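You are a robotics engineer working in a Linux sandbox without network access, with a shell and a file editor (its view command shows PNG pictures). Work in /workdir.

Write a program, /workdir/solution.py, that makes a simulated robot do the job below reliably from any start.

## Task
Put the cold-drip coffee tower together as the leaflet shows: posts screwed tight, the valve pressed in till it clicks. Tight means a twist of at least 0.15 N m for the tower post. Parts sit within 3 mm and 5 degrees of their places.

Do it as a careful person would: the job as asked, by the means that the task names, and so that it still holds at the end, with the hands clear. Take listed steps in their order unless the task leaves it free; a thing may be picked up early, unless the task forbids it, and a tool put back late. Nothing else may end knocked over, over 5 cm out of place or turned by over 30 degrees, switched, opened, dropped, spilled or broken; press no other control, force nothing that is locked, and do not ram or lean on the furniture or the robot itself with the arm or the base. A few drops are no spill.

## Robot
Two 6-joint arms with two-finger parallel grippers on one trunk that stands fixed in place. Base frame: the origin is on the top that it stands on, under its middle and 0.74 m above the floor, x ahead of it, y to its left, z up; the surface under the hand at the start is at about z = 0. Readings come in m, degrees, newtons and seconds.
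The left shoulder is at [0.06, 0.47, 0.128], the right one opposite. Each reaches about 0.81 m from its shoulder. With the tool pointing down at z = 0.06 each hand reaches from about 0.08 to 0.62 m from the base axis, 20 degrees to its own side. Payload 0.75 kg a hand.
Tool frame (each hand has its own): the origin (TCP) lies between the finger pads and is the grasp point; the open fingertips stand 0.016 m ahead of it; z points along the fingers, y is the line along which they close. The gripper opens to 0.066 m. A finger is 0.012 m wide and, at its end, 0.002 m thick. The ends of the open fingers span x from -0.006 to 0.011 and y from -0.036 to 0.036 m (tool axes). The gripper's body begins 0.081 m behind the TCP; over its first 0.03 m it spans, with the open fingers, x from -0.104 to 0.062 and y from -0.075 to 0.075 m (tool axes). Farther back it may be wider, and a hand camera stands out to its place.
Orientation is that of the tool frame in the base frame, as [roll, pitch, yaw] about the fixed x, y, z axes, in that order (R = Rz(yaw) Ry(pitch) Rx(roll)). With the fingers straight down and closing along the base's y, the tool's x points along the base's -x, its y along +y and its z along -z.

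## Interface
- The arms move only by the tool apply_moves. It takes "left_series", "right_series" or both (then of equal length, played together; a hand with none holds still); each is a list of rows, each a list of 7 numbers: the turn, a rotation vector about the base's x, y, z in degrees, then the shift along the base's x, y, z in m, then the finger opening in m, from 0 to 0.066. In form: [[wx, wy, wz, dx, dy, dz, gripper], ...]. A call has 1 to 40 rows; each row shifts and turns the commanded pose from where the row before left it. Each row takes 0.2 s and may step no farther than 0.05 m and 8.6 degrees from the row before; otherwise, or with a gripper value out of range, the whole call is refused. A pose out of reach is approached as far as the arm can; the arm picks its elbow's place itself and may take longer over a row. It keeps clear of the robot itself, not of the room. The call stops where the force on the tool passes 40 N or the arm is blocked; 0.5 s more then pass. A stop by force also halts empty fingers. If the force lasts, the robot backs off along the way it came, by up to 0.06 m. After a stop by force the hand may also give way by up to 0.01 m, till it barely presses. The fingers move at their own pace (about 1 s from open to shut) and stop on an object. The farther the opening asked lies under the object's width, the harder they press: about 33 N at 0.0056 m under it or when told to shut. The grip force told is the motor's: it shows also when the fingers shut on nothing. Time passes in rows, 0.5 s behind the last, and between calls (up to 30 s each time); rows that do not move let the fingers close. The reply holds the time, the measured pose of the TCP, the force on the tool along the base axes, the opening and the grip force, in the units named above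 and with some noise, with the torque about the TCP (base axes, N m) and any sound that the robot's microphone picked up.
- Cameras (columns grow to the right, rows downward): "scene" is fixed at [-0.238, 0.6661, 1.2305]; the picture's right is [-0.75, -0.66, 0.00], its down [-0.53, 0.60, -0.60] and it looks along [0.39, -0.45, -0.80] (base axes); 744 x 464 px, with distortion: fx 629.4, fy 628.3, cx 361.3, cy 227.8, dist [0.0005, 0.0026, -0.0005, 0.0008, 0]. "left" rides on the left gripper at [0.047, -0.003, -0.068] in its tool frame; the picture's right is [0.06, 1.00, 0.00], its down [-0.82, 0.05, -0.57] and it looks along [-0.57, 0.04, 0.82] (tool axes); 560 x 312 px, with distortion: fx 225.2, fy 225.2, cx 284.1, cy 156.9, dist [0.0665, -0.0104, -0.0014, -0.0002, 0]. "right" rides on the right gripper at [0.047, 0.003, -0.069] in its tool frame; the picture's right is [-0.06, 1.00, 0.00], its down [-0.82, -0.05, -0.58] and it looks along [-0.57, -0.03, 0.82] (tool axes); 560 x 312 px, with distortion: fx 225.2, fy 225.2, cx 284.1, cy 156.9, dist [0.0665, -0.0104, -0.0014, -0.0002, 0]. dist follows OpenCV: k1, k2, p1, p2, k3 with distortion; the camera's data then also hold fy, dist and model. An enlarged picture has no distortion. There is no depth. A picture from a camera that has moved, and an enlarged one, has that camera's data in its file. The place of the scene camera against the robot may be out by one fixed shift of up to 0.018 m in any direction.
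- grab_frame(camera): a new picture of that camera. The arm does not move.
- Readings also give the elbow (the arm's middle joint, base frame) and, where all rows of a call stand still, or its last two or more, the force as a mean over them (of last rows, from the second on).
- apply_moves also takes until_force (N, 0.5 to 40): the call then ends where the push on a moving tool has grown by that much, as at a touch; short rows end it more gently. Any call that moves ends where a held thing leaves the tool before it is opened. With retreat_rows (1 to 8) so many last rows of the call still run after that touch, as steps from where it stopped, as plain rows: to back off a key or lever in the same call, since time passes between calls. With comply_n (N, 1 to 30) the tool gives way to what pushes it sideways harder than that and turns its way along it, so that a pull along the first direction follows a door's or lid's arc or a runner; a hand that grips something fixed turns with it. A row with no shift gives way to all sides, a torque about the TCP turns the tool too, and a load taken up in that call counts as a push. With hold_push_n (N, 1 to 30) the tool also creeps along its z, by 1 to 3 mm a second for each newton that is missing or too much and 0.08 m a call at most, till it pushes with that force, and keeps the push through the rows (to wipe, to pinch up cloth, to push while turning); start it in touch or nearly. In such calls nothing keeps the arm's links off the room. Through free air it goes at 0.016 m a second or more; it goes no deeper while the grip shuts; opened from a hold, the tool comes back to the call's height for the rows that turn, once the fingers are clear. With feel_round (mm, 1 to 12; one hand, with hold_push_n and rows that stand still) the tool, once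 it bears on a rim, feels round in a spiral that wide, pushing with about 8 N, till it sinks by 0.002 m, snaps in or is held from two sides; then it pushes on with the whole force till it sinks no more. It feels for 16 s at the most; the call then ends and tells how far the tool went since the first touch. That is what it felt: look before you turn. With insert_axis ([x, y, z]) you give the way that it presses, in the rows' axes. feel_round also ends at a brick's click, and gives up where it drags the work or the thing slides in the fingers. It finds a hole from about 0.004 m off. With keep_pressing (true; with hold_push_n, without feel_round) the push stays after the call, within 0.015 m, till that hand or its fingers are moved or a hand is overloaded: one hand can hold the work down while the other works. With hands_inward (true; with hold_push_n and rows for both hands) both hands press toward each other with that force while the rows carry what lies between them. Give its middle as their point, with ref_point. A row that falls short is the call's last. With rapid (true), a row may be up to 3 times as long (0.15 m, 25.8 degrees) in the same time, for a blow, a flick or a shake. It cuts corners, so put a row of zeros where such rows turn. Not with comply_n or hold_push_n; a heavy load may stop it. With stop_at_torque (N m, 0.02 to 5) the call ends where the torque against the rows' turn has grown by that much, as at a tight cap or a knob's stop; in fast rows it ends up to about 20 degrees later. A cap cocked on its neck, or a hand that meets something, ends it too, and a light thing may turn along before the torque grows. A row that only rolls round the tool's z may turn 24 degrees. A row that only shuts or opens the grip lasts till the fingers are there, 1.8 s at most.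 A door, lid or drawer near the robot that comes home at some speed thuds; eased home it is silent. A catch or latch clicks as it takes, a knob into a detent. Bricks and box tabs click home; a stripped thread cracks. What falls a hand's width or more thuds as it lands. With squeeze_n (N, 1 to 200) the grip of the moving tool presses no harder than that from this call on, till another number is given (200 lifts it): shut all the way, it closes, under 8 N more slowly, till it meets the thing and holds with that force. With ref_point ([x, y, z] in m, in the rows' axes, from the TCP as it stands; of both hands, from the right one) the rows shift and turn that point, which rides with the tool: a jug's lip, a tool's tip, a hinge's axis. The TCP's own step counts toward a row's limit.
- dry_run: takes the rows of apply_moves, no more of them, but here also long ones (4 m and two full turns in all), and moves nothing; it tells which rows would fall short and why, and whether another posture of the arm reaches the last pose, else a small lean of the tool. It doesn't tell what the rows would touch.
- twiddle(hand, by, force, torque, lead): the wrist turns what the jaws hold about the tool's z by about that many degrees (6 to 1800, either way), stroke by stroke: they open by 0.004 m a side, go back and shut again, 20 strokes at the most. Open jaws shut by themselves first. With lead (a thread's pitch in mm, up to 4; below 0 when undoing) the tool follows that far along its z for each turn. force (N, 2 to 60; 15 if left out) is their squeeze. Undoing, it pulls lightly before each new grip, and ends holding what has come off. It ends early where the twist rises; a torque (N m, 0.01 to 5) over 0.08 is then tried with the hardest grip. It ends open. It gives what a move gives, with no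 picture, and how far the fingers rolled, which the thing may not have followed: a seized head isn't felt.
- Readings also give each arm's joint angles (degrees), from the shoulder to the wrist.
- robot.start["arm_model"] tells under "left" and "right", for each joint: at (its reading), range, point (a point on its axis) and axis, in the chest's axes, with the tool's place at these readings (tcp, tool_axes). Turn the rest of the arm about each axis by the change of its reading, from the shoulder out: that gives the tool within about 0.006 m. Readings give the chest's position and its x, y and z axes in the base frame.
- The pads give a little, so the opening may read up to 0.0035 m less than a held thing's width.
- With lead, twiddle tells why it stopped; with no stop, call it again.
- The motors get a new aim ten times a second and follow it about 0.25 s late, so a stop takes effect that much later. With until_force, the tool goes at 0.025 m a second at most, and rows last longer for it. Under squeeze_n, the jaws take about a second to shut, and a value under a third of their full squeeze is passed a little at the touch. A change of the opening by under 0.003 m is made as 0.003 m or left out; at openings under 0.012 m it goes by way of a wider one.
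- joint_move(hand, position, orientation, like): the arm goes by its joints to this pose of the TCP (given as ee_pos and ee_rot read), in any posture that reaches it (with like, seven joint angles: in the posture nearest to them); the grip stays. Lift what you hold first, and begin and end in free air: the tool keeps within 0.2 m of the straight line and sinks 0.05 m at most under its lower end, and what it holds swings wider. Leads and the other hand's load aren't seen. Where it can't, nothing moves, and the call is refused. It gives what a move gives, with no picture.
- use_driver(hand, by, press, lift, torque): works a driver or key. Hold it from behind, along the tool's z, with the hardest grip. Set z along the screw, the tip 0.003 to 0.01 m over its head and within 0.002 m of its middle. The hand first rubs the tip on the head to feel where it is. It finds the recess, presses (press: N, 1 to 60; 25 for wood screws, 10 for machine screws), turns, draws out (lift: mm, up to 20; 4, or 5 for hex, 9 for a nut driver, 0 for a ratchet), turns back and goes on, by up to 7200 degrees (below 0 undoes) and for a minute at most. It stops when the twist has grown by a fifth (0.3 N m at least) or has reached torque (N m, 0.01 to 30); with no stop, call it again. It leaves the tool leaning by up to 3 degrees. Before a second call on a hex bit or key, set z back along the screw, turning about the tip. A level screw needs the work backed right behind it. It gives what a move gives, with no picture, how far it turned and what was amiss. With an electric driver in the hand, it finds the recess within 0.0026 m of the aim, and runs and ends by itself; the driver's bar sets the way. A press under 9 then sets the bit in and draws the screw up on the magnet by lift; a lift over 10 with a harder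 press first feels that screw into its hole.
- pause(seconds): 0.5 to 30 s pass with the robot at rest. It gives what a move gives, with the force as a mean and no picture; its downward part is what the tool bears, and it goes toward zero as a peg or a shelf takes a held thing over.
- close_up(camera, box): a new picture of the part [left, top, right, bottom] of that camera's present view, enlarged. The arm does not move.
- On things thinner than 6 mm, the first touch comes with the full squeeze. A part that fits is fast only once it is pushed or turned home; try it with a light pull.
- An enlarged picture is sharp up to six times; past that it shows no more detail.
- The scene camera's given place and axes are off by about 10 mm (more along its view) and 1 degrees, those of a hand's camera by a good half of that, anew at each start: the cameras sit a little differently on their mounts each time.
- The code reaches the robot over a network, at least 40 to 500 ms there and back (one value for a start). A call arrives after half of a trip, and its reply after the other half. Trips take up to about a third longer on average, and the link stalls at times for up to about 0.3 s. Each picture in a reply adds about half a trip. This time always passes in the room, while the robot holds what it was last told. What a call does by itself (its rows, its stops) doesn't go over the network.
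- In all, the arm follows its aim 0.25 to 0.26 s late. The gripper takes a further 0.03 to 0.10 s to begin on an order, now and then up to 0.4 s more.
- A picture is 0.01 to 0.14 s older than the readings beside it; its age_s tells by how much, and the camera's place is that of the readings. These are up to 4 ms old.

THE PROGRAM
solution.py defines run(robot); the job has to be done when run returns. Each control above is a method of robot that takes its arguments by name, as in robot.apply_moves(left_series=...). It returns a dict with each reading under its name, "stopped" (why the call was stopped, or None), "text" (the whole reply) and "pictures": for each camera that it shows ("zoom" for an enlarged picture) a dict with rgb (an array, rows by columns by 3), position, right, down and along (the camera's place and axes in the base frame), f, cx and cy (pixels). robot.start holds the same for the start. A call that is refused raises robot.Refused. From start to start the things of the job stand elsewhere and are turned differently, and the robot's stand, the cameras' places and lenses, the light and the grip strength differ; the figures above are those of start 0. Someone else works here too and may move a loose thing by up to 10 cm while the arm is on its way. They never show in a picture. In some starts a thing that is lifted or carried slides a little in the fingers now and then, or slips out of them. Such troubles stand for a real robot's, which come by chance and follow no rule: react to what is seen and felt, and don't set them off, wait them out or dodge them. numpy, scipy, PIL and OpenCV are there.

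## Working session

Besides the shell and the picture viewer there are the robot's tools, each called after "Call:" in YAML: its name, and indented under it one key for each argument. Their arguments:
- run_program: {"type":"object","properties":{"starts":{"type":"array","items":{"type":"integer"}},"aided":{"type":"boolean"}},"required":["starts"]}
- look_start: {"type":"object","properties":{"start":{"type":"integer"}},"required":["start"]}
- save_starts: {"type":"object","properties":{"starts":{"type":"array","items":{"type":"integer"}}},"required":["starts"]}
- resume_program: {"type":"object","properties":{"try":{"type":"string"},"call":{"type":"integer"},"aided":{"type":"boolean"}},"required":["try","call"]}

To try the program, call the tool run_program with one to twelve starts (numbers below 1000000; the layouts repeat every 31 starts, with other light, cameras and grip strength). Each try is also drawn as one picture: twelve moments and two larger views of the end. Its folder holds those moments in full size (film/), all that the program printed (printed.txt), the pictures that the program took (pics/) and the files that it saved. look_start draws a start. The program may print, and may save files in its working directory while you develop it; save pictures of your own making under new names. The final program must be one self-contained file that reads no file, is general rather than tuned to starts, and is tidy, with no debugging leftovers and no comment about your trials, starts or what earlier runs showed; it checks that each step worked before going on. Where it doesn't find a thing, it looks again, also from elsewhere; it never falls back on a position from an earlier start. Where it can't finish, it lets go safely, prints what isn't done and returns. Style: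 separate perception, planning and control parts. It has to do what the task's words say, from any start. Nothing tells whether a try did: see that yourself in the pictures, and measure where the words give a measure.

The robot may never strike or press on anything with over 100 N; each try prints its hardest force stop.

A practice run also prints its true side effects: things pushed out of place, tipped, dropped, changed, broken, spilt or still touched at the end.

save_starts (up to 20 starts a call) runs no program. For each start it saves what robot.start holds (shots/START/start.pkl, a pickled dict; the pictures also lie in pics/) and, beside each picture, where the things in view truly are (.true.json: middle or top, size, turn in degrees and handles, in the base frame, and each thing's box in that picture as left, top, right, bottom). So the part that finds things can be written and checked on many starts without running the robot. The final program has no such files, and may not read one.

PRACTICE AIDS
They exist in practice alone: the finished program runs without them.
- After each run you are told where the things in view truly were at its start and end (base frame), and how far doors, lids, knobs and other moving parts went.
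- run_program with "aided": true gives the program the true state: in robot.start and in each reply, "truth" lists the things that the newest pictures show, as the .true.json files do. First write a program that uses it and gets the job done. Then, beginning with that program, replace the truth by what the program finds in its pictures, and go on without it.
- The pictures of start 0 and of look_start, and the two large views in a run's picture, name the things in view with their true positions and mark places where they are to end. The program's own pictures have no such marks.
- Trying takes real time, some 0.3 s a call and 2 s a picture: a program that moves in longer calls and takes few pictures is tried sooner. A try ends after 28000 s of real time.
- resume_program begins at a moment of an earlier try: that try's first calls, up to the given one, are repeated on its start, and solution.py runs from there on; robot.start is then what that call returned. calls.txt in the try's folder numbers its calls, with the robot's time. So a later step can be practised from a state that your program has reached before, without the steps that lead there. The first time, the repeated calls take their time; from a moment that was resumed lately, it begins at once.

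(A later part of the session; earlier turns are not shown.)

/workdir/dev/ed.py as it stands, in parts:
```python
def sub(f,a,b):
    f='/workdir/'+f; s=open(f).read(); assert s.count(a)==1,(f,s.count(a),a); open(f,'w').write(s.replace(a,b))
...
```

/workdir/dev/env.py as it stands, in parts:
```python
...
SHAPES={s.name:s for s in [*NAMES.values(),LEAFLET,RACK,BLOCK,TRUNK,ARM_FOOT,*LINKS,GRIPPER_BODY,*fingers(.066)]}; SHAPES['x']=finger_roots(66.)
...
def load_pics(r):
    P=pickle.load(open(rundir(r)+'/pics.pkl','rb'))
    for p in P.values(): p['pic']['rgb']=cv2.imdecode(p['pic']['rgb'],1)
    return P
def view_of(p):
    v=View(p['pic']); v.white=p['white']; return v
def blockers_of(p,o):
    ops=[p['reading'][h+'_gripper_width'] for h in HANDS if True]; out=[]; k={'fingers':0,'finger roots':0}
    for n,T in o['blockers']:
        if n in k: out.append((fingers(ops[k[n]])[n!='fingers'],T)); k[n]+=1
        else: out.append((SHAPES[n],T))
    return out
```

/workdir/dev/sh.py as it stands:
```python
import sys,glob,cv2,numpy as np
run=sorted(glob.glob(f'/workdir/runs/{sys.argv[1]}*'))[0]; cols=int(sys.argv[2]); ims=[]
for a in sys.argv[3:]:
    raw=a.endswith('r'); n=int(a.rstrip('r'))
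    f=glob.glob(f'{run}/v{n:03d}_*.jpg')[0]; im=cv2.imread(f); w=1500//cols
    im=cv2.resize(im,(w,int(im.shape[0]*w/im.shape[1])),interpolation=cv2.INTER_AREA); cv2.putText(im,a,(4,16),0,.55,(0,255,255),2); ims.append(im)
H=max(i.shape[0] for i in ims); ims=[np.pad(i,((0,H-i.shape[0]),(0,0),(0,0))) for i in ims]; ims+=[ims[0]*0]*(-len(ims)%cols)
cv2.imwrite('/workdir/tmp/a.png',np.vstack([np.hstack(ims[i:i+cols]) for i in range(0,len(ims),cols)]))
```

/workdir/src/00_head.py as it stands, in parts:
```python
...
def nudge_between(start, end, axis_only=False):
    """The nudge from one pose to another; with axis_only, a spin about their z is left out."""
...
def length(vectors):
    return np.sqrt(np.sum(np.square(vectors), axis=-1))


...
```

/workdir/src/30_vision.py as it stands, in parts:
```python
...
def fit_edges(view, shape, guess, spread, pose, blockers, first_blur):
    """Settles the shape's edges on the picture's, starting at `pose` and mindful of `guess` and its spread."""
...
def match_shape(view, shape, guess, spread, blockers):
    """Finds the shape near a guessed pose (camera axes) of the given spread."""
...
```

```bash
cd /workdir && cat src/30_vision.py src/35_search.py
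```

```text
# ======================================================================================
# PERCEPTION
# ======================================================================================

# Each material's colours against the white table: weight, then mean and spread of `colour_features`.
COLOURS = [
    (TABLE, 0.15, 0.01, 0.04, -0.53, 0.023, 0.018, 0.032, -0.103, -0.103, 0.365),
    (TABLE, 0.85, 0.00, 0.00, 0.01, 0.019, 0.010, 0.027, -0.052, -0.078, 0.123),
    (WALNUT, 0.71, 0.54, 0.59, -3.19, 0.147, 0.178, 0.059, 0.240, 0.080, 0.264),
    (WALNUT, 0.29, 0.59, 0.72, -2.60, 0.198, 0.268, 0.065, 0.025, 0.078, 0.328),
    (BRASS, 0.16, 0.64, 0.98, -3.50, 0.285, 0.385, 0.289, 0.234, 0.328, 0.088),
    (BRASS, 0.37, 0.56, 1.56, -2.22, 0.105, 0.275, 0.207, 0.041, 0.289, 0.316),
    (BRASS, 0.48, 0.50, 1.66, -1.43, 0.074, 0.339, 0.254, 0.012, 0.260, 0.292),
    (MAPLE, 0.20, 0.37, 0.90, -1.40, 0.087, 0.172, 0.092, -0.463, -0.043, 0.346),
    (MAPLE, 0.80, 0.29, 0.78, -0.30, 0.076, 0.101, 0.058, -0.154, -0.036, 0.093),
    (OAK, 0.25, 0.46, 0.99, -2.23, 0.079, 0.170, 0.099, 0.126, 0.346, 0.427),
    (OAK, 0.75, 0.46, 1.09, -0.89, 0.046, 0.065, 0.058, -0.202, 0.017, 0.239),
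    (CLAY, 1.00, 1.21, 1.35, -1.76, 0.133, 0.186, 0.060, -0.040, 0.105, 0.252),
    (SLATE, 1.00, -0.11, -0.20, -2.68, 0.049, 0.048, 0.053, -0.120, -0.065, 0.274),
    (BLACK, 1.00, 0.00, -0.04, -3.48, 0.039, 0.020, 0.056, -0.017, -0.027, 0.215),
    (STEEL, 0.75, 0.02, 0.08, -1.74, 0.041, 0.030, 0.043, -0.079, -0.119, 0.308),
    (STEEL, 0.25, 0.01, 0.08, -0.97, 0.033, 0.017, 0.033, 0.035, -0.109, 0.272),
    (GLASS, 0.23, -0.21, -0.04, -0.67, 0.099, 0.081, 0.055, -0.242, 0.084, 0.247),
    (GLASS, 0.77, -0.20, -0.07, -0.48, 0.075, 0.032, 0.029, 0.107, -0.010, 0.255),
]
WHITE = 200
EDGE_CHANNEL = len(MATERIALS)
UNCLAIMED_CHANNEL = EDGE_CHANNEL + 2
GAMMA = 2.2
LEVELS = 5


def colour_features(rgb):
    """Redness, yellowness and brightness on a log scale, of colours whose white is WHITE."""
    red, green, blue = np.moveaxis(np.log((rgb / WHITE) ** GAMMA + 0.015), -1, 0)
    return np.stack([red - green, (red + green) / 2 - blue, green], axis=-1)


@functools.cache
def material_table():
    """For every colour (six bits a channel), how likely it is to be each material."""
    levels = np.arange(64) * 4 + 1.5
    colours = np.stack(np.meshgrid(levels, levels, levels, indexing="ij"), axis=-1).reshape(-1, 3)
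    features = colour_features(colours).astype(np.float32)
    density = np.full((len(MATERIALS), len(colours)), 1e-9, np.float32)
    density[PLAIN] = 0.02
    for material, weight, *numbers in COLOURS:
        spread = np.zeros((3, 3), np.float32)
        spread[np.tril_indices(3)] = numbers[3:]
        misfit = np.sum(((features - np.float32(numbers[:3])) @ np.linalg.inv(spread).T) ** 2, axis=1)
        density[material] += weight / np.linalg.det(spread) * (1 + misfit / 6) ** -4.5
    return np.ascontiguousarray((255 * density / density.sum(axis=0)).astype(np.uint8).T)


def mosaic(pictures):
    """One picture made of several close-ups that a camera took from the same place."""
    focal = max(picture["f"] for picture in pictures)
    scales = [focal / picture["f"] for picture in pictures]
    starts = np.array([-scale * np.array([p["cx"], p["cy"]]) for scale, p in zip(scales, pictures)])
    ends = starts + [scale * (np.array(p["rgb"].shape[1::-1]) - 1) for scale, p in zip(scales, pictures)]
    origin = starts.min(axis=0)
    width, height = (ends.max(axis=0) - origin).astype(int)
    rgb = np.zeros((height, width, 3), np.uint8)
    for picture, scale, start in zip(pictures, scales, starts):
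        cv2.warpAffine(picture["rgb"], np.column_stack([scale * np.eye(2), start - origin]), (width, height), rgb,
                       cv2.INTER_CUBIC, cv2.BORDER_TRANSPARENT)
    return dict(pictures[0], rgb=rgb, f=focal, cx=-origin[0], cy=-origin[1])


class View:
    """A picture without distortion, with the maps that shapes are matched against."""

    def __init__(self, picture):
        self.picture, self.rgb, self.focal = picture, picture["rgb"], picture["f"]
        self.centre = np.array([picture["cx"], picture["cy"]])
        self.size = np.array(self.rgb.shape[1::-1])
        self.light = cv2.GaussianBlur(255 * (self.rgb.astype(np.float32) / 255) ** GAMMA, (0, 0), 0.7)
        self.white = np.full(3, float(WHITE))
        self._maps = {}

    def project(self, points):
        return self.centre + self.focal * points[..., :2] / np.maximum(points[..., 2:], 1e-3)

    def rays(self, pixels):
        return np.column_stack([(pixels - self.centre) / self.focal, np.ones(len(pixels))])

    def shows(self, points):
        pixels = self.project(points)
        return (points[..., Z] > 0.02) & np.all((pixels > 3) & (pixels < self.size - 4), axis=-1)

    def balance(self, camera, usual):
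        """Takes the picture's white from the table; where too little of that shows, the usual white."""
        rows, columns = np.mgrid[2:self.size[1]:8, 2:self.size[0]:8].reshape(2, -1)
        rays = self.rays(np.column_stack([columns, rows])) @ camera[:3, :3].T
        ground = camera[:2, 3] - rays[:, :2] * camera[Z, 3] / np.minimum(rays[:, Z:], -1e-3)
        colours = self.rgb[rows, columns].astype(float)
        pale = (colours.min(axis=1) > 0.72 * colours.max(axis=1)) & (colours[:, 1] > 0.55 * usual[1])
        colours = colours[pale & np.all((ground > WORK_AREA[0]) & (ground < WORK_AREA[1]), axis=1)]
        self.white = usual
        if len(colours) > 0.1 * len(rows):
            low, high = np.percentile(colours[:, 1], [50, 85])
            self.white = colours[(colours[:, 1] >= low) & (colours[:, 1] <= high)].mean(axis=0)

    def level_for(self, shape, pose):
        """The coarseness at which the shape is some seventy pixels across."""
        radius = self.focal * min(shape.radius, 0.07) / max(pose[Z, 3], 0.05)
        return int(np.clip(np.log2(radius / 25), 0, 3))

    def maps(self, level):
        """Evidence for each material and for edges in each direction, framed by a border of zeros."""
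        if level not in self._maps:
            size = tuple(self.size // 2 ** level)
            rgb = cv2.resize(self.rgb, size, interpolation=cv2.INTER_AREA)
            code = np.minimum(rgb * np.float32(WHITE / 4 / self.white), 63).astype(np.int32) @ np.int32([4096, 64, 1])
            materials = material_table()[code].astype(np.float32) / 255 - 0.3
            tone = cv2.GaussianBlur(np.sqrt(rgb.astype(np.float32) + 10) * 20, (0, 0), 0.8)
            across, down = cv2.Sobel(tone, -1, 1, 0) / 8, cv2.Sobel(tone, -1, 0, 1) / 8
            xx, xy, yy = (np.einsum("ijk,ijk->ij", a, b) for a, b in ((across, across), (across, down), (down, down)))
            strength = cv2.dilate(xx + yy, np.ones((3, 3))) + 12
            stack = np.dstack([materials, (xx - yy) / strength, 2 * xy / strength, rgb.any(axis=2)]).astype(np.float32)
            stack = cv2.copyMakeBorder(cv2.GaussianBlur(stack, (0, 0), 0.7), 1, 1, 1, 1, cv2.BORDER_CONSTANT)
            self._maps[level] = (100 * stack).astype(np.int8)
        return self._maps[level]

    def claim(self, shape, pose):
        """Takes the evidence that a known shape accounts for out of the maps."""
        channels = [GLASS] if shape.clear else slice(None)
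        for solid in shape.bulk:
            points = carry(pose, solid.skin(solid.radius / 4))
            pixels = self.project(points[points[:, Z] > 0.005]).clip(-10000, 10000)
            for level in range(LEVELS if len(pixels) > 2 else 0):
                maps = self.maps(level)
                outline = np.int32((cv2.convexHull(np.float32(pixels)) + 0.5) / 2 ** level + 1)
                covered = cv2.fillConvexPoly(np.zeros(maps.shape[:2], np.uint8), outline, 1) > 0
                cells = maps[covered]
                cells[:, channels] = cells[:, UNCLAIMED_CHANNEL] = 0
                maps[covered] = cells

    def cells(self, pixels, level):
        """Where pixels lie in the maps of a level, as flat indices."""
        rows, columns = self.maps(level).shape[:2]
        scale = (self.size // 2 ** level) / self.size
        column = np.clip((pixels[..., 0] + 0.5) * scale[0] + 1, 0, columns - 1).astype(np.int32)
        row = np.clip((pixels[..., 1] + 0.5) * scale[1] + 1, 0, rows - 1).astype(np.int32)
        return row * columns + column

    def evidence(self, pixels, channels, level):
        maps = self.maps(level)
        return maps.ravel()[self.cells(pixels, level) * maps.shape[2] + channels] * np.float32(0.01)

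    def edges_across(self, pixels, normals, reach):
        """The offsets and strengths of the picture's edges on short lines through the pixels."""
        offsets = np.arange(-reach - 1, reach + 1.01, 0.5)
        lines = pixels[:, None] + offsets[:, None] * normals[:, None]
        profile = 0
        for aside in (-1.4, 0, 1.4):
            spots = (lines + aside * normals[:, None, ::-1] * [-1, 1]).astype(np.float32)
            profile = profile + cv2.remap(self.light, spots[..., 0], spots[..., 1], cv2.INTER_CUBIC,
                                          borderMode=cv2.BORDER_REPLICATE) / 3
        slope = length(profile[:, 2:] - profile[:, :-2])
        before, here, after = slope[:, :-2], slope[:, 1:-1], slope[:, 2:]
        refinement = np.clip(0.25 * (before - after) / np.minimum(before - 2 * here + after, -1e-6), -0.25, 0.25)
        brightness = cv2.blur(profile.max(axis=2), (7, 1))[:, 2:-2]
        contrast = here * (150 / (brightness + 15)) ** 0.77 / GAMMA
        return offsets[2:-2] + refinement, np.where((here > before) & (here >= after), contrast, 0)


def hidden(points, blockers):
    """Which points (camera axes) lie behind one of the blockers, each a shape and its pose."""
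    result = np.zeros(len(points), bool)
    if len(points):
        middle = unit(points.mean(axis=0))
        cone = np.arccos(np.clip(unit(points) @ middle, -1, 1)).max()
        for shape, pose in blockers:
            centre = pose[:3, :3] @ shape.centre + pose[:3, 3]
            distance = length(centre)
            if distance > shape.radius:
                if np.arccos(np.clip(centre @ middle / distance, -1, 1)) > cone + np.arcsin(shape.radius / distance):
                    continue
            reach, _ = shape.hit(inverse(pose)[:3, 3], points @ pose[:3, :3])
            result |= reach < 1 - 0.7 * MM / length(points)
    return result


def visible_edges(view, shape, pose, blockers, gap):
    """Edge points about `gap` pixels apart that the camera can see, and the share that they make up."""
    depth = max(carry(pose, shape.centre[None])[0, Z], 0.05)
    edges = shape.edges(inverse(pose)[:3, 3], max(gap * depth / view.focal, shape.radius / 25))
    total = max(len(edges), 1)
    edges = edges.only(view.shows(carry(pose, edges.points)))
    edges = edges.only(~hidden(carry(pose, edges.points + 0.5 * MM * edges.normals), blockers))
    return edges, len(edges) / total


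def edge_normals(view, edges, pose):
    """The edge points' pixels, and the outward normals of the edges there."""
    pixels = view.project(carry(pose, edges.points))
    along = view.project(carry(pose, edges.points + 1e-5 * edges.tangents)) - pixels
    outward = view.project(carry(pose, edges.points + 1e-5 * edges.normals)) - pixels
    normals = unit(along[:, ::-1] * [1, -1])
    return pixels, normals * np.where(np.sum(normals * outward, axis=1) < 0, -1, 1)[:, None]


class Template:
    """What a shape should look like in a view: weighted samples of materials and edges."""
    GRID = 30

    def __init__(self, view, shape, pose, blockers):
        self.view, self.level = view, view.level_for(shape, pose)
        edges, self.share = visible_edges(view, shape, pose, blockers, 4 * 2 ** self.level)
        _, normals = edge_normals(view, edges, pose)
        weights = np.where(edges.outline, 1.0, 0.5)
        weights *= self.share / max(weights.sum(), 1)
        points, materials, amounts = self._regions(shape, pose, blockers)
        self.points = np.vstack([points, edges.points, edges.points])
        self.channels = np.concatenate([materials, np.repeat([EDGE_CHANNEL, EDGE_CHANNEL + 1], len(edges))])
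        self.weights = np.concatenate([amounts, weights * (normals[:, 0] ** 2 - normals[:, 1] ** 2),
                                       weights * 2 * normals[:, 0] * normals[:, 1]]).astype(np.float32)

    def _regions(self, shape, pose, blockers):
        """Samples inside the outline count for the shape; the same materials just outside, against it."""
        skin = carry(pose, shape.coloured)
        outline = self.view.project(skin[skin[:, Z] > 0.02]).clip(-self.view.size, 2 * self.view.size)
        if len(outline) < 3:
            return np.zeros((0, 3)), np.zeros(0, int), np.zeros(0)
        step = max(np.sqrt(np.prod(np.ptp(outline, axis=0))) / self.GRID, 1.0)
        axes = [np.arange(low - 4 * step, high + 4 * step, step) for low, high in zip(outline.min(0), outline.max(0))]
        grid = np.stack(np.meshgrid(*axes), axis=-1)
        rays = self.view.rays(grid.reshape(-1, 2))
        reach, materials = shape.hit(inverse(pose)[:3, 3], rays @ pose[:3, :3])
        inside = np.isfinite(reach)
        if not inside.any():
            return np.zeros((0, 3)), np.zeros(0, int), np.zeros(0)
        apart, nearest = ndimage.distance_transform_edt(~inside.reshape(grid.shape[:2]), return_indices=True)
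        nearest = np.ravel_multi_index(nearest, grid.shape[:2]).ravel()
        points, materials = rays * reach[nearest, None], materials[nearest]
        counts = np.bincount(materials[inside], minlength=len(MATERIALS))
        weights = np.where(materials == PLAIN, 0, np.maximum(counts[materials], 1) ** -0.35)
        around = (apart.ravel() > 0) & (apart.ravel() < 3.1)
        weights *= inside / max(weights[inside].sum(), 1e-9) - 0.6 * around / max(weights[around].sum(), 1e-9)
        keep = np.flatnonzero((weights != 0) & self.view.shows(points))
        keep = keep[~hidden(points[keep], blockers)]
        if len(keep) > 300:
            few = np.random.default_rng(0).choice(keep, 300, replace=False)
            weights[few] *= len(keep) / 300
            keep = few
        return carry(inverse(pose), points[keep]), materials[keep], weights[keep]

    def score(self, poses, coarser=0):
        """How well the picture bears the shape out at each pose; over 1 for a clear, whole view."""
        pixels = self.view.project(carry(np.float32(poses), np.float32(self.points)))
        return self.view.evidence(pixels, self.channels, self.level + coarser) @ self.weights

    def open_share(self, pose):
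        """The share of the shape that is in the picture and not claimed by others."""
        inner = (self.weights > 0) & (self.channels < EDGE_CHANNEL)
        pixels = self.view.project(carry(pose, self.points[inner]))
        return self.view.evidence(pixels, UNCLAIMED_CHANNEL, self.level) @ self.weights[inner]


def nudged_many(pose, nudges):
    poses = np.tile(pose, (len(nudges), 1, 1))
    poses[:, :3, :3] = Rotation.from_rotvec(nudges[:, 3:]).as_matrix() @ pose[:3, :3]
    poses[:, :3, 3] += nudges[:, :3]
    return poses


def best_pose(score, pose, spread, rounds=5, draws=500):
    """Climbs a score from a pose of the given spread, by drawing poses ever closer to the best ones."""
    random = np.random.default_rng(0)
    root = np.linalg.cholesky(spread + 1e-12 * np.eye(6))
    kept, width = np.zeros((1, 6)), 1.2
    for step in range(rounds):
        trial = kept[random.integers(len(kept), size=draws)] + width * random.standard_normal((draws, 6))
        trial[:len(kept)] = kept
        values = score(nudged_many(pose, trial @ root.T), step < rounds / 3) - 0.004 * np.sum(trial ** 2, axis=1)
        kept = trial[np.argsort(-values)[:max(4, 24 >> step)]]
        width *= 0.33 if step == 0 else 0.55
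    return nudged(pose, root @ kept[0])


@dataclass
class Match:
    """A shape's fit to a view. The picture asks that `weights` times a nudge of `pose` be `pull`."""
    pose: np.ndarray
    weights: np.ndarray
    pull: np.ndarray
    support: float      # the share of the visible edges that the picture has too
    share: float        # the share of the edges that are visible


def fit_edges(view, shape, guess, spread, pose, blockers, first_blur):
    """Settles the shape's edges on the picture's, starting at `pose` and mindful of `guess` and its spread."""
    prior = linalg.block_diag(np.linalg.inv(spread + 1e-12 * np.eye(6)), 1 / 0.35 ** 2)
    rough = max(0.6, 0.12 * MM * view.focal / pose[Z, 3])
    blurs = np.geomspace(max(first_blur, 1.5 * rough), rough, 5)
    swelling = 0.0
    for stage, blur in enumerate(blurs):
        if stage in (0, 3):
            edges, share = visible_edges(view, shape, pose, blockers, 3.5)
            if len(edges) < 12:
                return None
        points = carry(pose, edges.points)
        pixels, normals = edge_normals(view, edges, pose)
        across = np.column_stack([normals, -np.sum(normals * points[:, :2], axis=1) / points[:, Z]])
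        across *= view.focal / points[:, Z:]
        slopes = np.column_stack([across, np.cross(points - pose[:3, 3], across), edges.outline])
        offsets, contrast = view.edges_across(pixels, normals, np.ceil(3 * blur + 1))
        trust = contrast ** 2 / (contrast ** 2 + (3.5 if shape.clear else 6) ** 2)
        so_far = np.append(nudge_between(guess, pose), 0)
        step = np.append(np.zeros(6), swelling)
        for _ in range(5):
            votes = trust * np.exp(-0.5 * ((offsets - (slopes @ step)[:, None]) / blur) ** 2)
            total = votes.sum(axis=1)
            target = (votes * offsets).sum(axis=1) / (total + 1e-9)
            weight = total / (total + 0.25) / blur ** 2 * min(1, 100 / len(edges))
            information, demand = slopes.T @ (slopes * weight[:, None]), slopes.T @ (weight * target)
            step = np.linalg.solve(information + prior, demand - prior @ so_far)
        fitted_from, pose, swelling = pose, nudged(pose, step[:6]), step[6]
    importance = np.where(edges.outline, 1.0, 0.3)
    support = np.average(np.minimum(votes.max(axis=1) / 0.5, 1), weights=importance)
    coupling = information[:6, 6] / (information[6, 6] + prior[6, 6])
    information, demand = information[:6, :6] - np.outer(coupling, information[6, :6]), demand[:6] - coupling * demand[6]
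    floor = np.diag(np.array([0.1 * MM, 0.1 * MM, 0.1 * MM + 0.001 * pose[Z, 3], *[0.1 * DEG] * 3]) ** 2)
    softening = np.linalg.inv(np.eye(6) + information @ floor)
    values, axes = np.linalg.eigh(softening @ information)
    values = np.maximum(values, 1e-3)
    return Match(fitted_from, np.sqrt(values)[:, None] * axes.T, axes.T @ softening @ demand / np.sqrt(values),
                 float(support), share)


def match_shape(view, shape, guess, spread, blockers):
    """Finds the shape near a guessed pose (camera axes) of the given spread."""
    pose = guess
    scale = view.focal / max(guess[Z, 3], 0.05)
    doubt = scale * np.sqrt(max(spread[X, X], spread[Y, Y]) + shape.radius ** 2 * np.trace(spread[3:, 3:]) / 6)
    grain = 2 ** view.level_for(shape, guess)
    if doubt > 1.5 * grain:
        for width in (1, 0.3) if doubt > 6 * grain else (1,):
            template = Template(view, shape, pose, blockers if width < 1 or doubt < 6 * grain else [])
            if template.share < 0.1:
                return None
            pose = best_pose(template.score, pose, spread * width ** 2, draws=1500 if doubt > 12 * grain else 400)
    return fit_edges(view, shape, guess, spread, pose, blockers, min(doubt, 1.7 * grain))




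@dataclass
class Find:
    """A place (base frame) at which a picture seems to show a shape."""
    shape: Shape
    pose: np.ndarray
    score: float
    support: float = 0.0


def on_table(shape, attitude):
    """The pose with this attitude at which the shape just touches the table, its centre over the origin."""
    x, y, _ = attitude[:3, :3] @ shape.centre
    return shift(-x, -y, -carry(attitude, shape.skin)[:, Z].min()) @ attitude


@functools.cache
def resting_tilts(shape):
    """The tilts at which a shape can rest on the table, upright first."""
    if not shape.round:
        return [0.0, np.pi] if shape in (DARK_SHELF, PALE_SHELF) else [0.0]
    profile = shape.solids[0].profile
    section = np.vstack([profile, profile * [-1, 1]])
    middle = np.array([0, np.average(shape.skin[:, Z])])
    hull = ConvexHull(section)
    tilts = {0.0}
    for (start, end), (outward, upward, _) in zip(section[hull.simplices], hull.equations):
        if outward > -1e-6 and (middle - start) @ (end - start) > 0 and (middle - end) @ (start - end) > 0:
            tilts.add(round(abs(np.arctan2(outward, -upward)), 3))
    return sorted(tilts)


def attitudes(shape, tilts):
    """Poses on the table at these tilts, turned every way that looks different."""
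    yaws = np.arange(0, 360, 20 if shape.round else 12) * DEG
    return [on_table(shape, turn(Z, yaw) @ turn(Y, tilt))
            for tilt in tilts for yaw in (yaws[:1] if shape.round and np.sin(tilt) < 0.01 else yaws)]


def in_work_area(points):
    return np.all((points[..., :2] > WORK_AREA[0]) & (points[..., :2] < WORK_AREA[1]), axis=-1)


def patches(view, camera, shape, height, count):
    """The middles of the patches of a shape's main colour, as points at that height over the table."""
    solid = next(solid for solid in shape.solids if shape.colour in solid.materials)
    level = 2 if view.size[0] > 800 else 1
    evidence = np.maximum(view.maps(level)[1:-1, 1:-1, shape.colour], 0).astype(np.float32) / 70
    size = view.focal * solid.radius / length(camera[:3, 3] * [0, 0, 1.3]) / 2 ** level
    smooth = cv2.GaussianBlur(evidence, (0, 0), max(0.3 * size, 1), borderType=cv2.BORDER_CONSTANT)
    rows, columns = np.nonzero((smooth == ndimage.maximum_filter(smooth, int(0.7 * size) + 3)) & (smooth > 0.12))
    rays = view.rays((np.column_stack([columns, rows]) + 0.5) * 2 ** level - 0.5) @ camera[:3, :3].T
    points = camera[:3, 3] + rays * (height - camera[Z, 3]) / np.minimum(rays[:, Z:], -1e-3)
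    order = np.argsort(-smooth[rows, columns])
    return solid, points[order][in_work_area(points[order])][:count]


def search(view, camera, shape, tilts, count):
    """The likeliest places of a shape that rests at one of the tilts; `camera` is the view's pose."""
    to_camera = inverse(camera)
    ways = attitudes(shape, tilts)
    solid, points = patches(view, camera, shape, min(shape.centre[Z], 0.04), count)
    reach = max(0.5 * solid.radius, 0.02)
    steps = np.linspace(-reach, reach, 11)
    grid = shift(*np.array(np.meshgrid(steps, steps)).reshape(2, -1))
    finds = []
    for point in points:
        rough = []
        for way in ways:
            pose = shift(*(point - carry(way, solid.centre[None])[0])[:2]) @ way
            template = Template(view, shape, to_camera @ pose, [])
            scores = template.score(to_camera @ grid @ pose, coarser=1)
            rough.append(Find(shape, grid[scores.argmax()] @ pose, scores.max()))
        rough.sort(key=lambda find: -find.score)
        finds += [polished(view, camera, find) for find in rough[:3] if find.score > max(0.15, 0.7 * rough[0].score)]
    return finds


def polished(view, camera, find):
    """A rough find, moved to where it fits best."""
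    shape, pose = find.shape, inverse(camera) @ find.pose
    lean = 7 * DEG if shape in (DARK_SHELF, PALE_SHELF) or tilt_of(find.pose) > 0.1 else 1 * DEG
    step = max(0.08 * min(shape.radius, 0.1), 3 * MM)
    axes = np.kron(np.eye(2), camera[:3, :3].T)
    spread = axes @ np.diag([step, step, 3 * MM + 0.6 * lean * shape.radius, lean, lean, 6 * DEG]) ** 2 @ axes.T
    for width in (1, 0.3):
        pose = best_pose(Template(view, shape, pose, []).score, pose, spread * width ** 2, draws=300)
    match = fit_edges(view, shape, pose, spread, pose, [], 2 ** view.level_for(shape, pose))
    return Find(shape, camera @ (match.pose if match else pose), find.score, match.support if match else 0.0)


def merit(view, camera, find):
    """How sure a find is, judged on the part of it that nothing else accounts for."""
    pose = inverse(camera) @ find.pose
    template = Template(view, find.shape, pose, [])
    share = template.open_share(pose)
    score = template.score(pose[None])[0] / max(share, 0.6)
    return 0.6 * score + 0.4 * min(find.support / max(share, 0.6), 1) - 0.1 * (tilt_of(find.pose) > 0.3)


def surest(finds, shapes, enough):
    """The best find, once the listed shapes are shared out over the places where something was found."""
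    centres = np.array([carry(find.pose, find.shape.centre[None])[0] for find in finds])
    sites = np.argmax(length(centres[:, None, :2] - centres[:, :2]) < 0.025, axis=1)
    margins = np.array([[(find.score - enough) * (find.shape is shape) for find in finds] for shape in shapes])
    table = np.stack([np.max(margins * (sites == site), axis=1).clip(0) for site in range(len(finds))], axis=1)
    row, site = max(zip(*linear_sum_assignment(table, maximize=True)), key=lambda pair: table[pair])
    return finds[np.argmax(margins[row] * (sites == site))] if table[row, site] > 0 else None


def identify(view, camera, shapes):
    """Finds as many of the listed shapes as the picture shows: large before small, upright before toppled."""
    missing, found = list(shapes), []
    for smallest, enough, toppled in ((0.08, 0.8, False), (0.08, 0.68, True), (0, 0.84, False), (0, 0.72, True)):
        finds = [find for shape in dict.fromkeys(missing) if shape.radius > smallest
                 for find in search(view, camera, shape, resting_tilts(shape)[:None if toppled else 1],
                                    4 + 2 * missing.count(shape))]
        while finds:
            for find in finds:
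                find.score = merit(view, camera, find)
            best = surest(finds, missing, enough)
            if best is None:
                break
            found.append(best)
            missing.remove(best.shape)
            view.claim(best.shape, inverse(camera) @ best.pose)
            finds = [find for find in finds if find.shape in missing and find is not best and find.score > 0.4]
    return found
```

```bash
cd /workdir && python3 dev/sh.py 021_start0 2 36 39 44 46 2>&1 || ls runs/021_start0/*.jpg
```

```text
Traceback (most recent call last):
  File "/workdir/dev/sh.py", line 5, in <module>
    f=glob.glob(f'{run}/v{n:03d}_*.jpg')[0]; im=cv2.imread(f); w=1500//cols
      ~~~~~~~~~~~~~~~~~~~~~~~~~~~~~~~~~~^^^
IndexError: list index out of range
runs/021_start0/v010_left.jpg
runs/021_start0/v012_left.jpg
runs/021_start0/v014_left.jpg
runs/021_start0/v016_left.jpg
runs/021_start0/v018_left.jpg
runs/021_start0/v020_left.jpg
runs/021_start0/v023_right.jpg
runs/021_start0/v025_right.jpg
runs/021_start0/v027_right.jpg
runs/021_start0/v029_right.jpg
runs/021_start0/v031_right.jpg
runs/021_start0/v033_right.jpg
runs/021_start0/v037_right.jpg
runs/021_start0/v039_right.jpg
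runs/021_start0/v044_right.jpg
runs/021_start0/v046_right.jpg
```

```bash
cd /workdir && python3 dev/sh.py 021_start0 2 37 39 44 46
```

```text
(no output)
```

View /workdir/tmp/a.png

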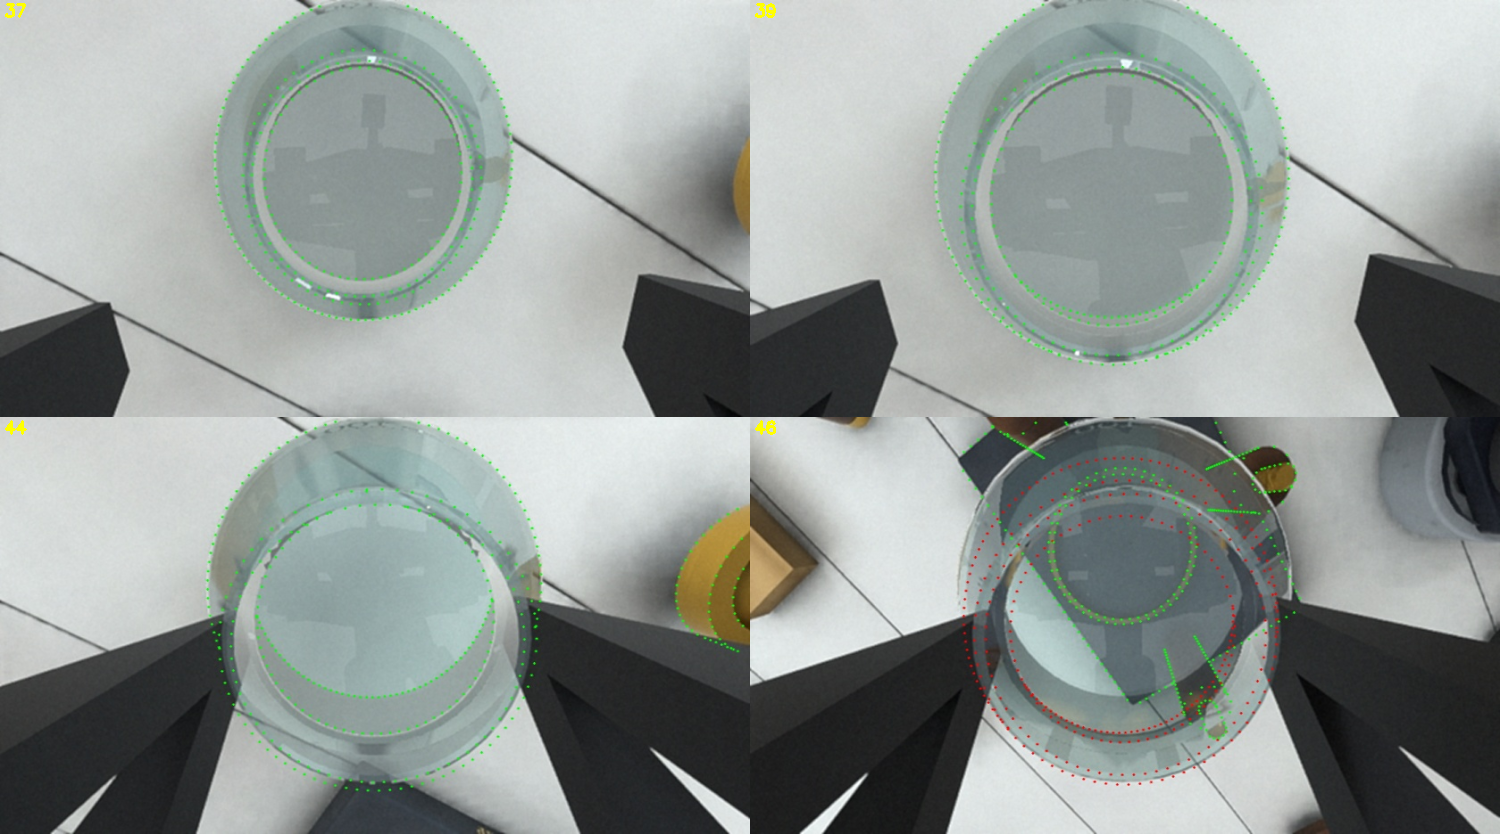

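```bash
cd /workdir && cat dev/ed.py && cat > tmp/e.py <<'EOF'
exec(open('dev/ed.py').read())
sub('src/30_vision.py','''    pose = guess
    scale = view.focal''','''    starts = [guess]
    scale = view.focal''')
sub('src/30_vision.py','''    if doubt > 1.5 * grain:
        for width in (1, 0.3) if doubt > 6 * grain else (1,):''','''    if doubt > 1.5 * grain:
        pose = guess
        for width in (1, 0.3) if doubt > 6 * grain else (1,):''')
sub('src/30_vision.py','''    return fit_edges(view, shape, guess, spread, pose, blockers, min(doubt, 1.7 * grain))
''','''        starts.append(pose)
    matches = [fit_edges(view, shape, guess, spread, start, blockers, min(doubt, 1.7 * grain)) for start in starts]
    return max(filter(None, matches), key=lambda match: match.support * match.share ** 0.25, default=None)
''')
EOF
python3 tmp/e.py; cat > tmp/t.py <<'EOF'
exec(open('/workdir/dev/env.py').read())
for r in ['021_start0','021_start13','019_start0','019_start13']:
    P=load_pics(r); n=0; ch=[]
    for k,p in P.items():
        v=view_of(p)
        for o in p['obs']:
            if o['shape'] not in SHAPES: continue
            m=match_shape(v,SHAPES[o['shape']],o['guess'],o['spread'],blockers_of(p,o)); n+=1
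            if m is None: continue
            d=length(nudge_between(m.pose,o['pose'])[:3])*1000
            if abs(m.support-o['support'])>.08: ch.append(f"{k}:{o['shape'][:5]}{'H' if o['held'] else ''} {o['support']:.2f}->{m.support:.2f} d{d:.1f}")
    print(r,n,ch)
EOF
python3 tmp/t.py
```

```text
def sub(f,a,b):
    f='/workdir/'+f; s=open(f).read(); assert s.count(a)==1,(f,s.count(a),a); open(f,'w').write(s.replace(a,b))
def cut(f,a,b,new):
    """replace from the start of a up to (not including) b"""
    f='/workdir/'+f; s=open(f).read(); i=s.index(a); j=s.index(b,i+1) if b else len(s); open(f,'w').write(s[:i]+new+s[j:])
021_start0 128 ['46:carafH 0.43->0.68 d13.3', '46:carafH 0.41->0.68 d13.3']
021_start13 168 []
019_start0 273 []
019_start13 198 ['8:rack 0.43->0.53 d8.0']
```

```bash
cd /workdir && cat src/40_estimate.py src/22_robot_shapes.py && cat dev/tplan.py && grep -n "REPLY" runs/019_start0/log.txt runs/021_start13/log.txt | cut -c1-260 | head
```

```text
@dataclass(eq=False)
class Unknown:
    """Some numbers that are believed to be near zero, within `doubt`."""
    doubt: np.ndarray
    value: np.ndarray
    index: np.ndarray


def moved_to(slopes, lever):
    """Slopes of a nudge, restated for an origin that lies `lever` away."""
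    moved = slopes.copy()
    moved[:3] -= cross_matrix(lever) @ slopes[3:]
    return moved


class Place:
    """A pose, given against a parent place up to an unknown nudge."""

    def __init__(self, parent, nominal, unknown=None):
        self.parent, self.nominal, self.unknown = parent, nominal, unknown

    @property
    def local(self):
        return nudged(self.nominal, self.unknown.value) if self.unknown else self.nominal

    def locate(self, known):
        """The pose in the base frame, the slopes of its nudge, and the unknowns' indices that these are for."""
        if self not in known:
            known[self] = self._locate(known)
        return known[self]

    def _locate(self, known):
        parent, slopes, index = (np.eye(4), np.zeros((6, 0)), np.zeros(0, int))
        if self.parent:
            parent, slopes, index = self.parent.locate(known)
        pose = parent @ self.local
        slopes = moved_to(slopes, pose[:3, 3] - parent[:3, 3])
        if self.unknown:
            slopes = np.hstack([slopes, np.kron(np.eye(2), parent[:3, :3])])
            index = np.concatenate([index, self.unknown.index])
        return pose, slopes, index

    @property
    def pose(self):
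        return self.locate({})[0]


class Flaws:
    """How an arm truly stands against its readings: its foot is a little off, and so is each joint."""
    FOOT = [2.5 * MM, 2 * MM, 0.8 * MM, 0.1 * DEG, 0.2 * DEG, 0.3 * DEG]
    JOINTS = np.array([0.8, 0.7, 0.7, 2.5, 1.8, 2.5]) * DEG

    def __init__(self, hand, estimate):
        self.hand = hand
        self.foot = Place(None, np.eye(4), estimate.unknown(self.FOOT))
        self.offsets = estimate.unknown(self.JOINTS)

    def links(self, q):
        """The true poses of the links and the tool at these readings."""
        return list(self.foot.local @ np.array(link_poses(self.hand, q + self.offsets.value)))

    def readings(self, tool):
        """The readings at which the tool truly has this pose."""
        return joints_for(self.hand, inverse(self.foot.local) @ tool) - self.offsets.value


class Stance(Place):
    """The tool's true place at one reading of the joints; its own nudge is what the flaws don't explain."""
    DOUBT = [0.25 * MM] * 3 + [0.08 * DEG] * 3

    def __init__(self, flaws, q, estimate):
        super().__init__(flaws.foot, None, estimate.unknown(self.DOUBT))
        self.flaws, self.q = flaws, q

    def _locate(self, known):
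        foot, slopes, index = self.parent.locate(known)
        links = self.flaws.links(self.q)
        tcp = links[-1][:3, 3]
        slopes = np.hstack([moved_to(slopes, tcp - foot[:3, 3]), joint_twists(links, tcp), np.eye(6)])
        index = np.concatenate([index, self.flaws.offsets.index, self.unknown.index])
        return nudged(links[-1], self.unknown.value), slopes, index


def relate(viewer, place, known):
    """One place in another's axes: the pose, the slopes of its nudge, and their unknowns' indices."""
    viewer_pose, viewer_slopes, viewer_index = viewer.locate(known)
    pose, slopes, index = place.locate(known)
    slopes = np.hstack([slopes, -moved_to(viewer_slopes, pose[:3, 3] - viewer_pose[:3, 3])])
    index, column = np.unique(np.concatenate([index, viewer_index]), return_inverse=True)
    slopes = np.kron(np.eye(2), viewer_pose[:3, :3].T) @ slopes @ np.eye(len(index))[column]
    return inverse(viewer_pose) @ pose, slopes, index


@dataclass(eq=False)
class Sighting:
    camera: Place
    place: Place
    match: Match
    thing: object
    misfit: float = 0.0


class Estimate:
    """The least-squares account of all sightings: where things are, and how arms and cameras err."""
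    FADING = 0.25

    def __init__(self):
        self.unknowns, self.sightings = [], []
        self.covariance = np.zeros((0, 0))
        self.earlier_values, self.earlier_information = np.zeros(0), np.zeros((0, 0))

    def unknown(self, doubt):
        doubt = np.array(doubt, float)
        self.unknowns.append(Unknown(doubt, 0 * doubt, len(self.covariance) + np.arange(len(doubt))))
        self.covariance = linalg.block_diag(self.covariance, np.diag(doubt ** 2))
        return self.unknowns[-1]

    def expect(self, viewer, place):
        """One place's pose in another's axes, and the spread of that."""
        pose, slopes, index = relate(viewer, place, {})
        return pose, slopes @ self.covariance[np.ix_(index, index)] @ slopes.T

    def _residual(self, sighting, known):
        pose, slopes, index = relate(sighting.camera, sighting.place, known)
        match = sighting.match
        residual = match.weights @ nudge_between(match.pose, pose, sighting.thing.shape.round) - match.pull
        return residual, match.weights @ slopes, index

    def add(self, sighting, limit):
        """Takes a sighting in at once, unless it goes against what is known by more than the limit."""
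        residual, slopes, index = self._residual(sighting, {})
        shared = self.covariance[:, index] @ slopes.T
        expected = np.linalg.inv(slopes @ shared[index] + np.eye(6))
        sighting.misfit = residual @ expected @ residual
        if sighting.misfit > limit:
            return False
        self.sightings.append(sighting)
        self.covariance -= shared @ expected @ shared.T
        self._step(-shared @ expected @ residual)
        return True

    def _step(self, step):
        for unknown in self.unknowns:
            unknown.value = unknown.value + step[unknown.index]

    def solve(self, rounds=2):
        """Weighs all sightings anew, giving less weight to those that disagree with the rest."""
        doubt = np.concatenate([unknown.doubt for unknown in self.unknowns])
        fresh = doubt[len(self.earlier_values):]
        for _ in range(rounds):
            information = linalg.block_diag(self.earlier_information, np.diag(fresh ** -2.0))
            values = np.concatenate([unknown.value for unknown in self.unknowns])
            demand = information @ (np.append(self.earlier_values, 0 * fresh) - values)
            known = {}
            for sighting in self.sightings:
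                residual, slopes, index = self._residual(sighting, known)
                sighting.misfit = residual @ residual
                weighted = slopes.T / (1 + (sighting.misfit / 20) ** 2)
                information[np.ix_(index, index)] += weighted @ slopes
                demand[index] -= weighted @ residual
            scale = np.outer(doubt, doubt)
            self.covariance = np.linalg.inv(information * scale) * scale
            self._step(self.covariance @ demand)

    def sum_up(self, unknowns):
        """Keeps what the sightings tell of these unknowns, a little faded, and forgets all else."""
        index = np.concatenate([unknown.index for unknown in unknowns])
        doubt = np.concatenate([unknown.doubt for unknown in unknowns])
        scale = np.outer(doubt, doubt)
        information = (1 - self.FADING) * np.linalg.inv(self.covariance[np.ix_(index, index)] / scale)
        information += self.FADING * np.eye(len(index))
        self.covariance, self.earlier_information = np.linalg.inv(information) * scale, information / scale
        self.earlier_values = np.concatenate([unknown.value for unknown in unknowns])
        self.unknowns, self.sightings = unknowns, []
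        for unknown, new_index in zip(unknowns, np.arange(len(index)).reshape(-1, 6)):
            unknown.index = new_index




@functools.lru_cache(maxsize=64)
def finger_ends(opening):
    """The front parts of both fingers, in the tool's axes, at an opening given in millimetres."""
    corners = np.array([(8, 0, 16), (8, 1.75, 16), (-2, 0, 16), (-2, 1.75, 16),
                        (18.8, 2, -40), (18.8, 26.9, -40), (-22.6, 5.7, -40), (-22.6, 26.9, -40)])
    return Shape("fingers", [Hull(BLACK, (corners + [0, opening / 2, 0]) * [1, side, 1]) for side in (1, -1)])


@functools.lru_cache(maxsize=64)
def finger_roots(opening):
    section = ((19, -39), (32, -52), (32, -66), (20, -81), (-22, -39), (-29, -60), (-22, -81))
    corners = np.array([(x, opening / 2 + y, z) for x, z in section for y in (3, 27 if z > -40 else 34)])
    return Shape("finger roots", [Hull(BLACK, corners * [1, side, 1]) for side in (1, -1)])


def fingers(opening):
    millimetres = round(opening / MM, 1)
    return finger_ends(millimetres), finger_roots(millimetres)


GRIPPER_BODY = Shape("gripper", [
    box(BLACK, (-29, 29), (-75, 75), (-108, -81)), box(BLACK, (-28, 28), (-25, 25), (-150, -108)),
    box(BLACK, (-105, -28), (-32, 32), (-135, -85)), box(BLACK, (28, 64), (-12, 12), (-95, -66))])
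# The links behind the gripper, each in the axes that `link_poses` gives it.
LINKS = [
    Shape("turret", [Lathe(BLACK, [(0, -128), (66, -128), (66, -55), (50, -45), (50, 20), (0, 20)])]),
    Shape("upper arm", [box(BLACK, (-22, 22), (-55, 55), (-20, 70)), box(BLACK, (-12, 12), (-22, 22), (70, 235)),
                        box(BLACK, (-22, 78), (-55, 55), (235, 322))]),
    Shape("forearm", [box(BLACK, (-18, 60), (-55, 55), (-20, 20)), box(BLACK, (60, 200), (-24, 24), (-24, 20))]),
    Shape("wrist motors", [box(BLACK, (-100, 15), (-38, 38), (-20, 20))]),
    Shape("wrist", [box(BLACK, (-18, 70), (-28, 28), (-18, 55))])]
ARM_FOOT = Shape("arm foot", [Lathe(BLACK, [(0, 0), (108, 0), (108, 12), (0, 12)]),
                              box(BLACK, (-200, -50), (-55, 55), (0, 55))])
TRUNK = Shape("trunk", [
    Lathe(PLAIN, [(0, 0), (52, 0), (52, 35), (42, 40), (42, 75), (25, 125), (0, 125)]),
    Hull(PLAIN, [(35 - 0.34 * z + x, y, z) for z in (100, 700) for x, y in ((-22, 0), (22, 0), (0, -22), (0, 22))])])
FIXTURES = [(TRUNK, np.eye(4)), *((ARM_FOOT, shift(x, y)) for x, y, _ in SHOULDERS.values())]


def arm_shapes(links, opening):
    """An arm's shapes with their poses; the fingers come last."""
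    return [*zip(LINKS, links), *((shape, links[-1]) for shape in (GRIPPER_BODY, *fingers(opening)))]
exec(open('/workdir/dev/env.py').read())
import json
class FakeLink:
    def __init__(s,start): s.reading=start; s.q={'left':at_waist(FOLDED[1],30*DEG),'right':at_waist(FOLDED[1],-30*DEG)}
    def joints(s,h): return s.q[h]
    def opening(s,h): return .066
    tool=Link.tool
ORDER=[(CARAFE,(0,0,24)),(FUNNEL,(0,0,89)),(DARK_SHELF,(0,0,124)),*[(POST,(x,y,141)) for x,y in STUDS],(CUP,(0,0,118)),(STONE,(0,0,139.5)),(DISH,(0,0,185)),(PALE_SHELF,(0,0,224)),(VALVE,(0,0,212)),(FLASK,(0,0,241)),(LID,(0,0,313))]
def fake_world(n):
    st=pickle.load(open(f'/workdir/shots/{n}/start.pkl','rb')); T=[]
    for f in glob.glob(f'/workdir/shots/{n}/pics/*.true.json'):
        for t in json.load(open(f))['things']:
            if not any(t['name']==u['name'] and t['centre']==u['centre'] for u in T): T.append(t)
    NAMES['leaflet']=LEAFLET; T=[t for t in T if t['name'] in NAMES]
    w=World(FakeLink(st),[NAMES[t['name']] for t in T])
    for th,t in zip(w.things,T):
        P=truth_pose(t)
        if th.shape is LEAFLET: P=shift(*t['centre'][:2])@turn(Z,t['yaw']*DEG)
        if t['tilt']>20: P=shift(*t['centre'][:2])@on_table(th.shape,turn(Y,t['tilt']*DEG))
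        elif t['tilt']>0: P=shift(z=.004)@P
        w.assume(th,P,doubt(1,1,1,1))
    return w
if __name__=='__main__':
  for n in map(int,sys.argv[1:]):
    w=fake_world(n); B=w.pose(next(t for t in w.things if t.shape is BASE)); out=[]; t0=time.time(); done=[]
    for s,at in ORDER:
        th=next((t for t in w.things if t.shape is s and t not in done),None); G=B@shift(*np.array(at)*MM)
        if th is None:
            th=Thing(s); w.things.append(th); w.assume(th,shift(.3,-.3),doubt(1,1,1,1))
        best=[]
        for h in HANDS:
            room=Room(w,h,[th]); a=grasp_costs(room,s,levelled(s,w.pose(th)),True); b=seating_costs(room,s,G,np.array((0,4,8,13,18) if s is STONE else (0,))*MM); c=a+b; k=c.argmin(); g=grasps_of(s)[k]
            best.append((c[k],h[0].upper(),g.lean,a.min(),b.min()))
        m=min(best); out.append('' if m[0]<4.5 else f"{s.name[:4]} {m[1]}{m[2]}:{m[0]:.1f}"+('' if m[0]<6 else str([(round(x[3],1),round(x[4],1)) for x in best]).replace('np.float64','')))
        w.assume(th,G,doubt(1,1,1,1)); done.append(th)
    print(n,B[:2,3],f'{time.time()-t0:.0f}s',' '.join(out),flush=True)
runs/019_start0/log.txt:271:[207 395s 356]    REPLY apply_moves stopped in row 5 (right hand): the held thing left the tool; the commanded pose is now the measured one ['stopped in row 5 (right hand): the held thing left the tool; the commanded pose is now the
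runs/021_start13/log.txt:155:[108 205s 178]    REPLY apply_moves stopped in row 6 (left hand): the held thing left the tool; the commanded pose is now the measured one ['stopped in row 6 (left hand): the held thing left the tool; the commanded pose is now the 
```

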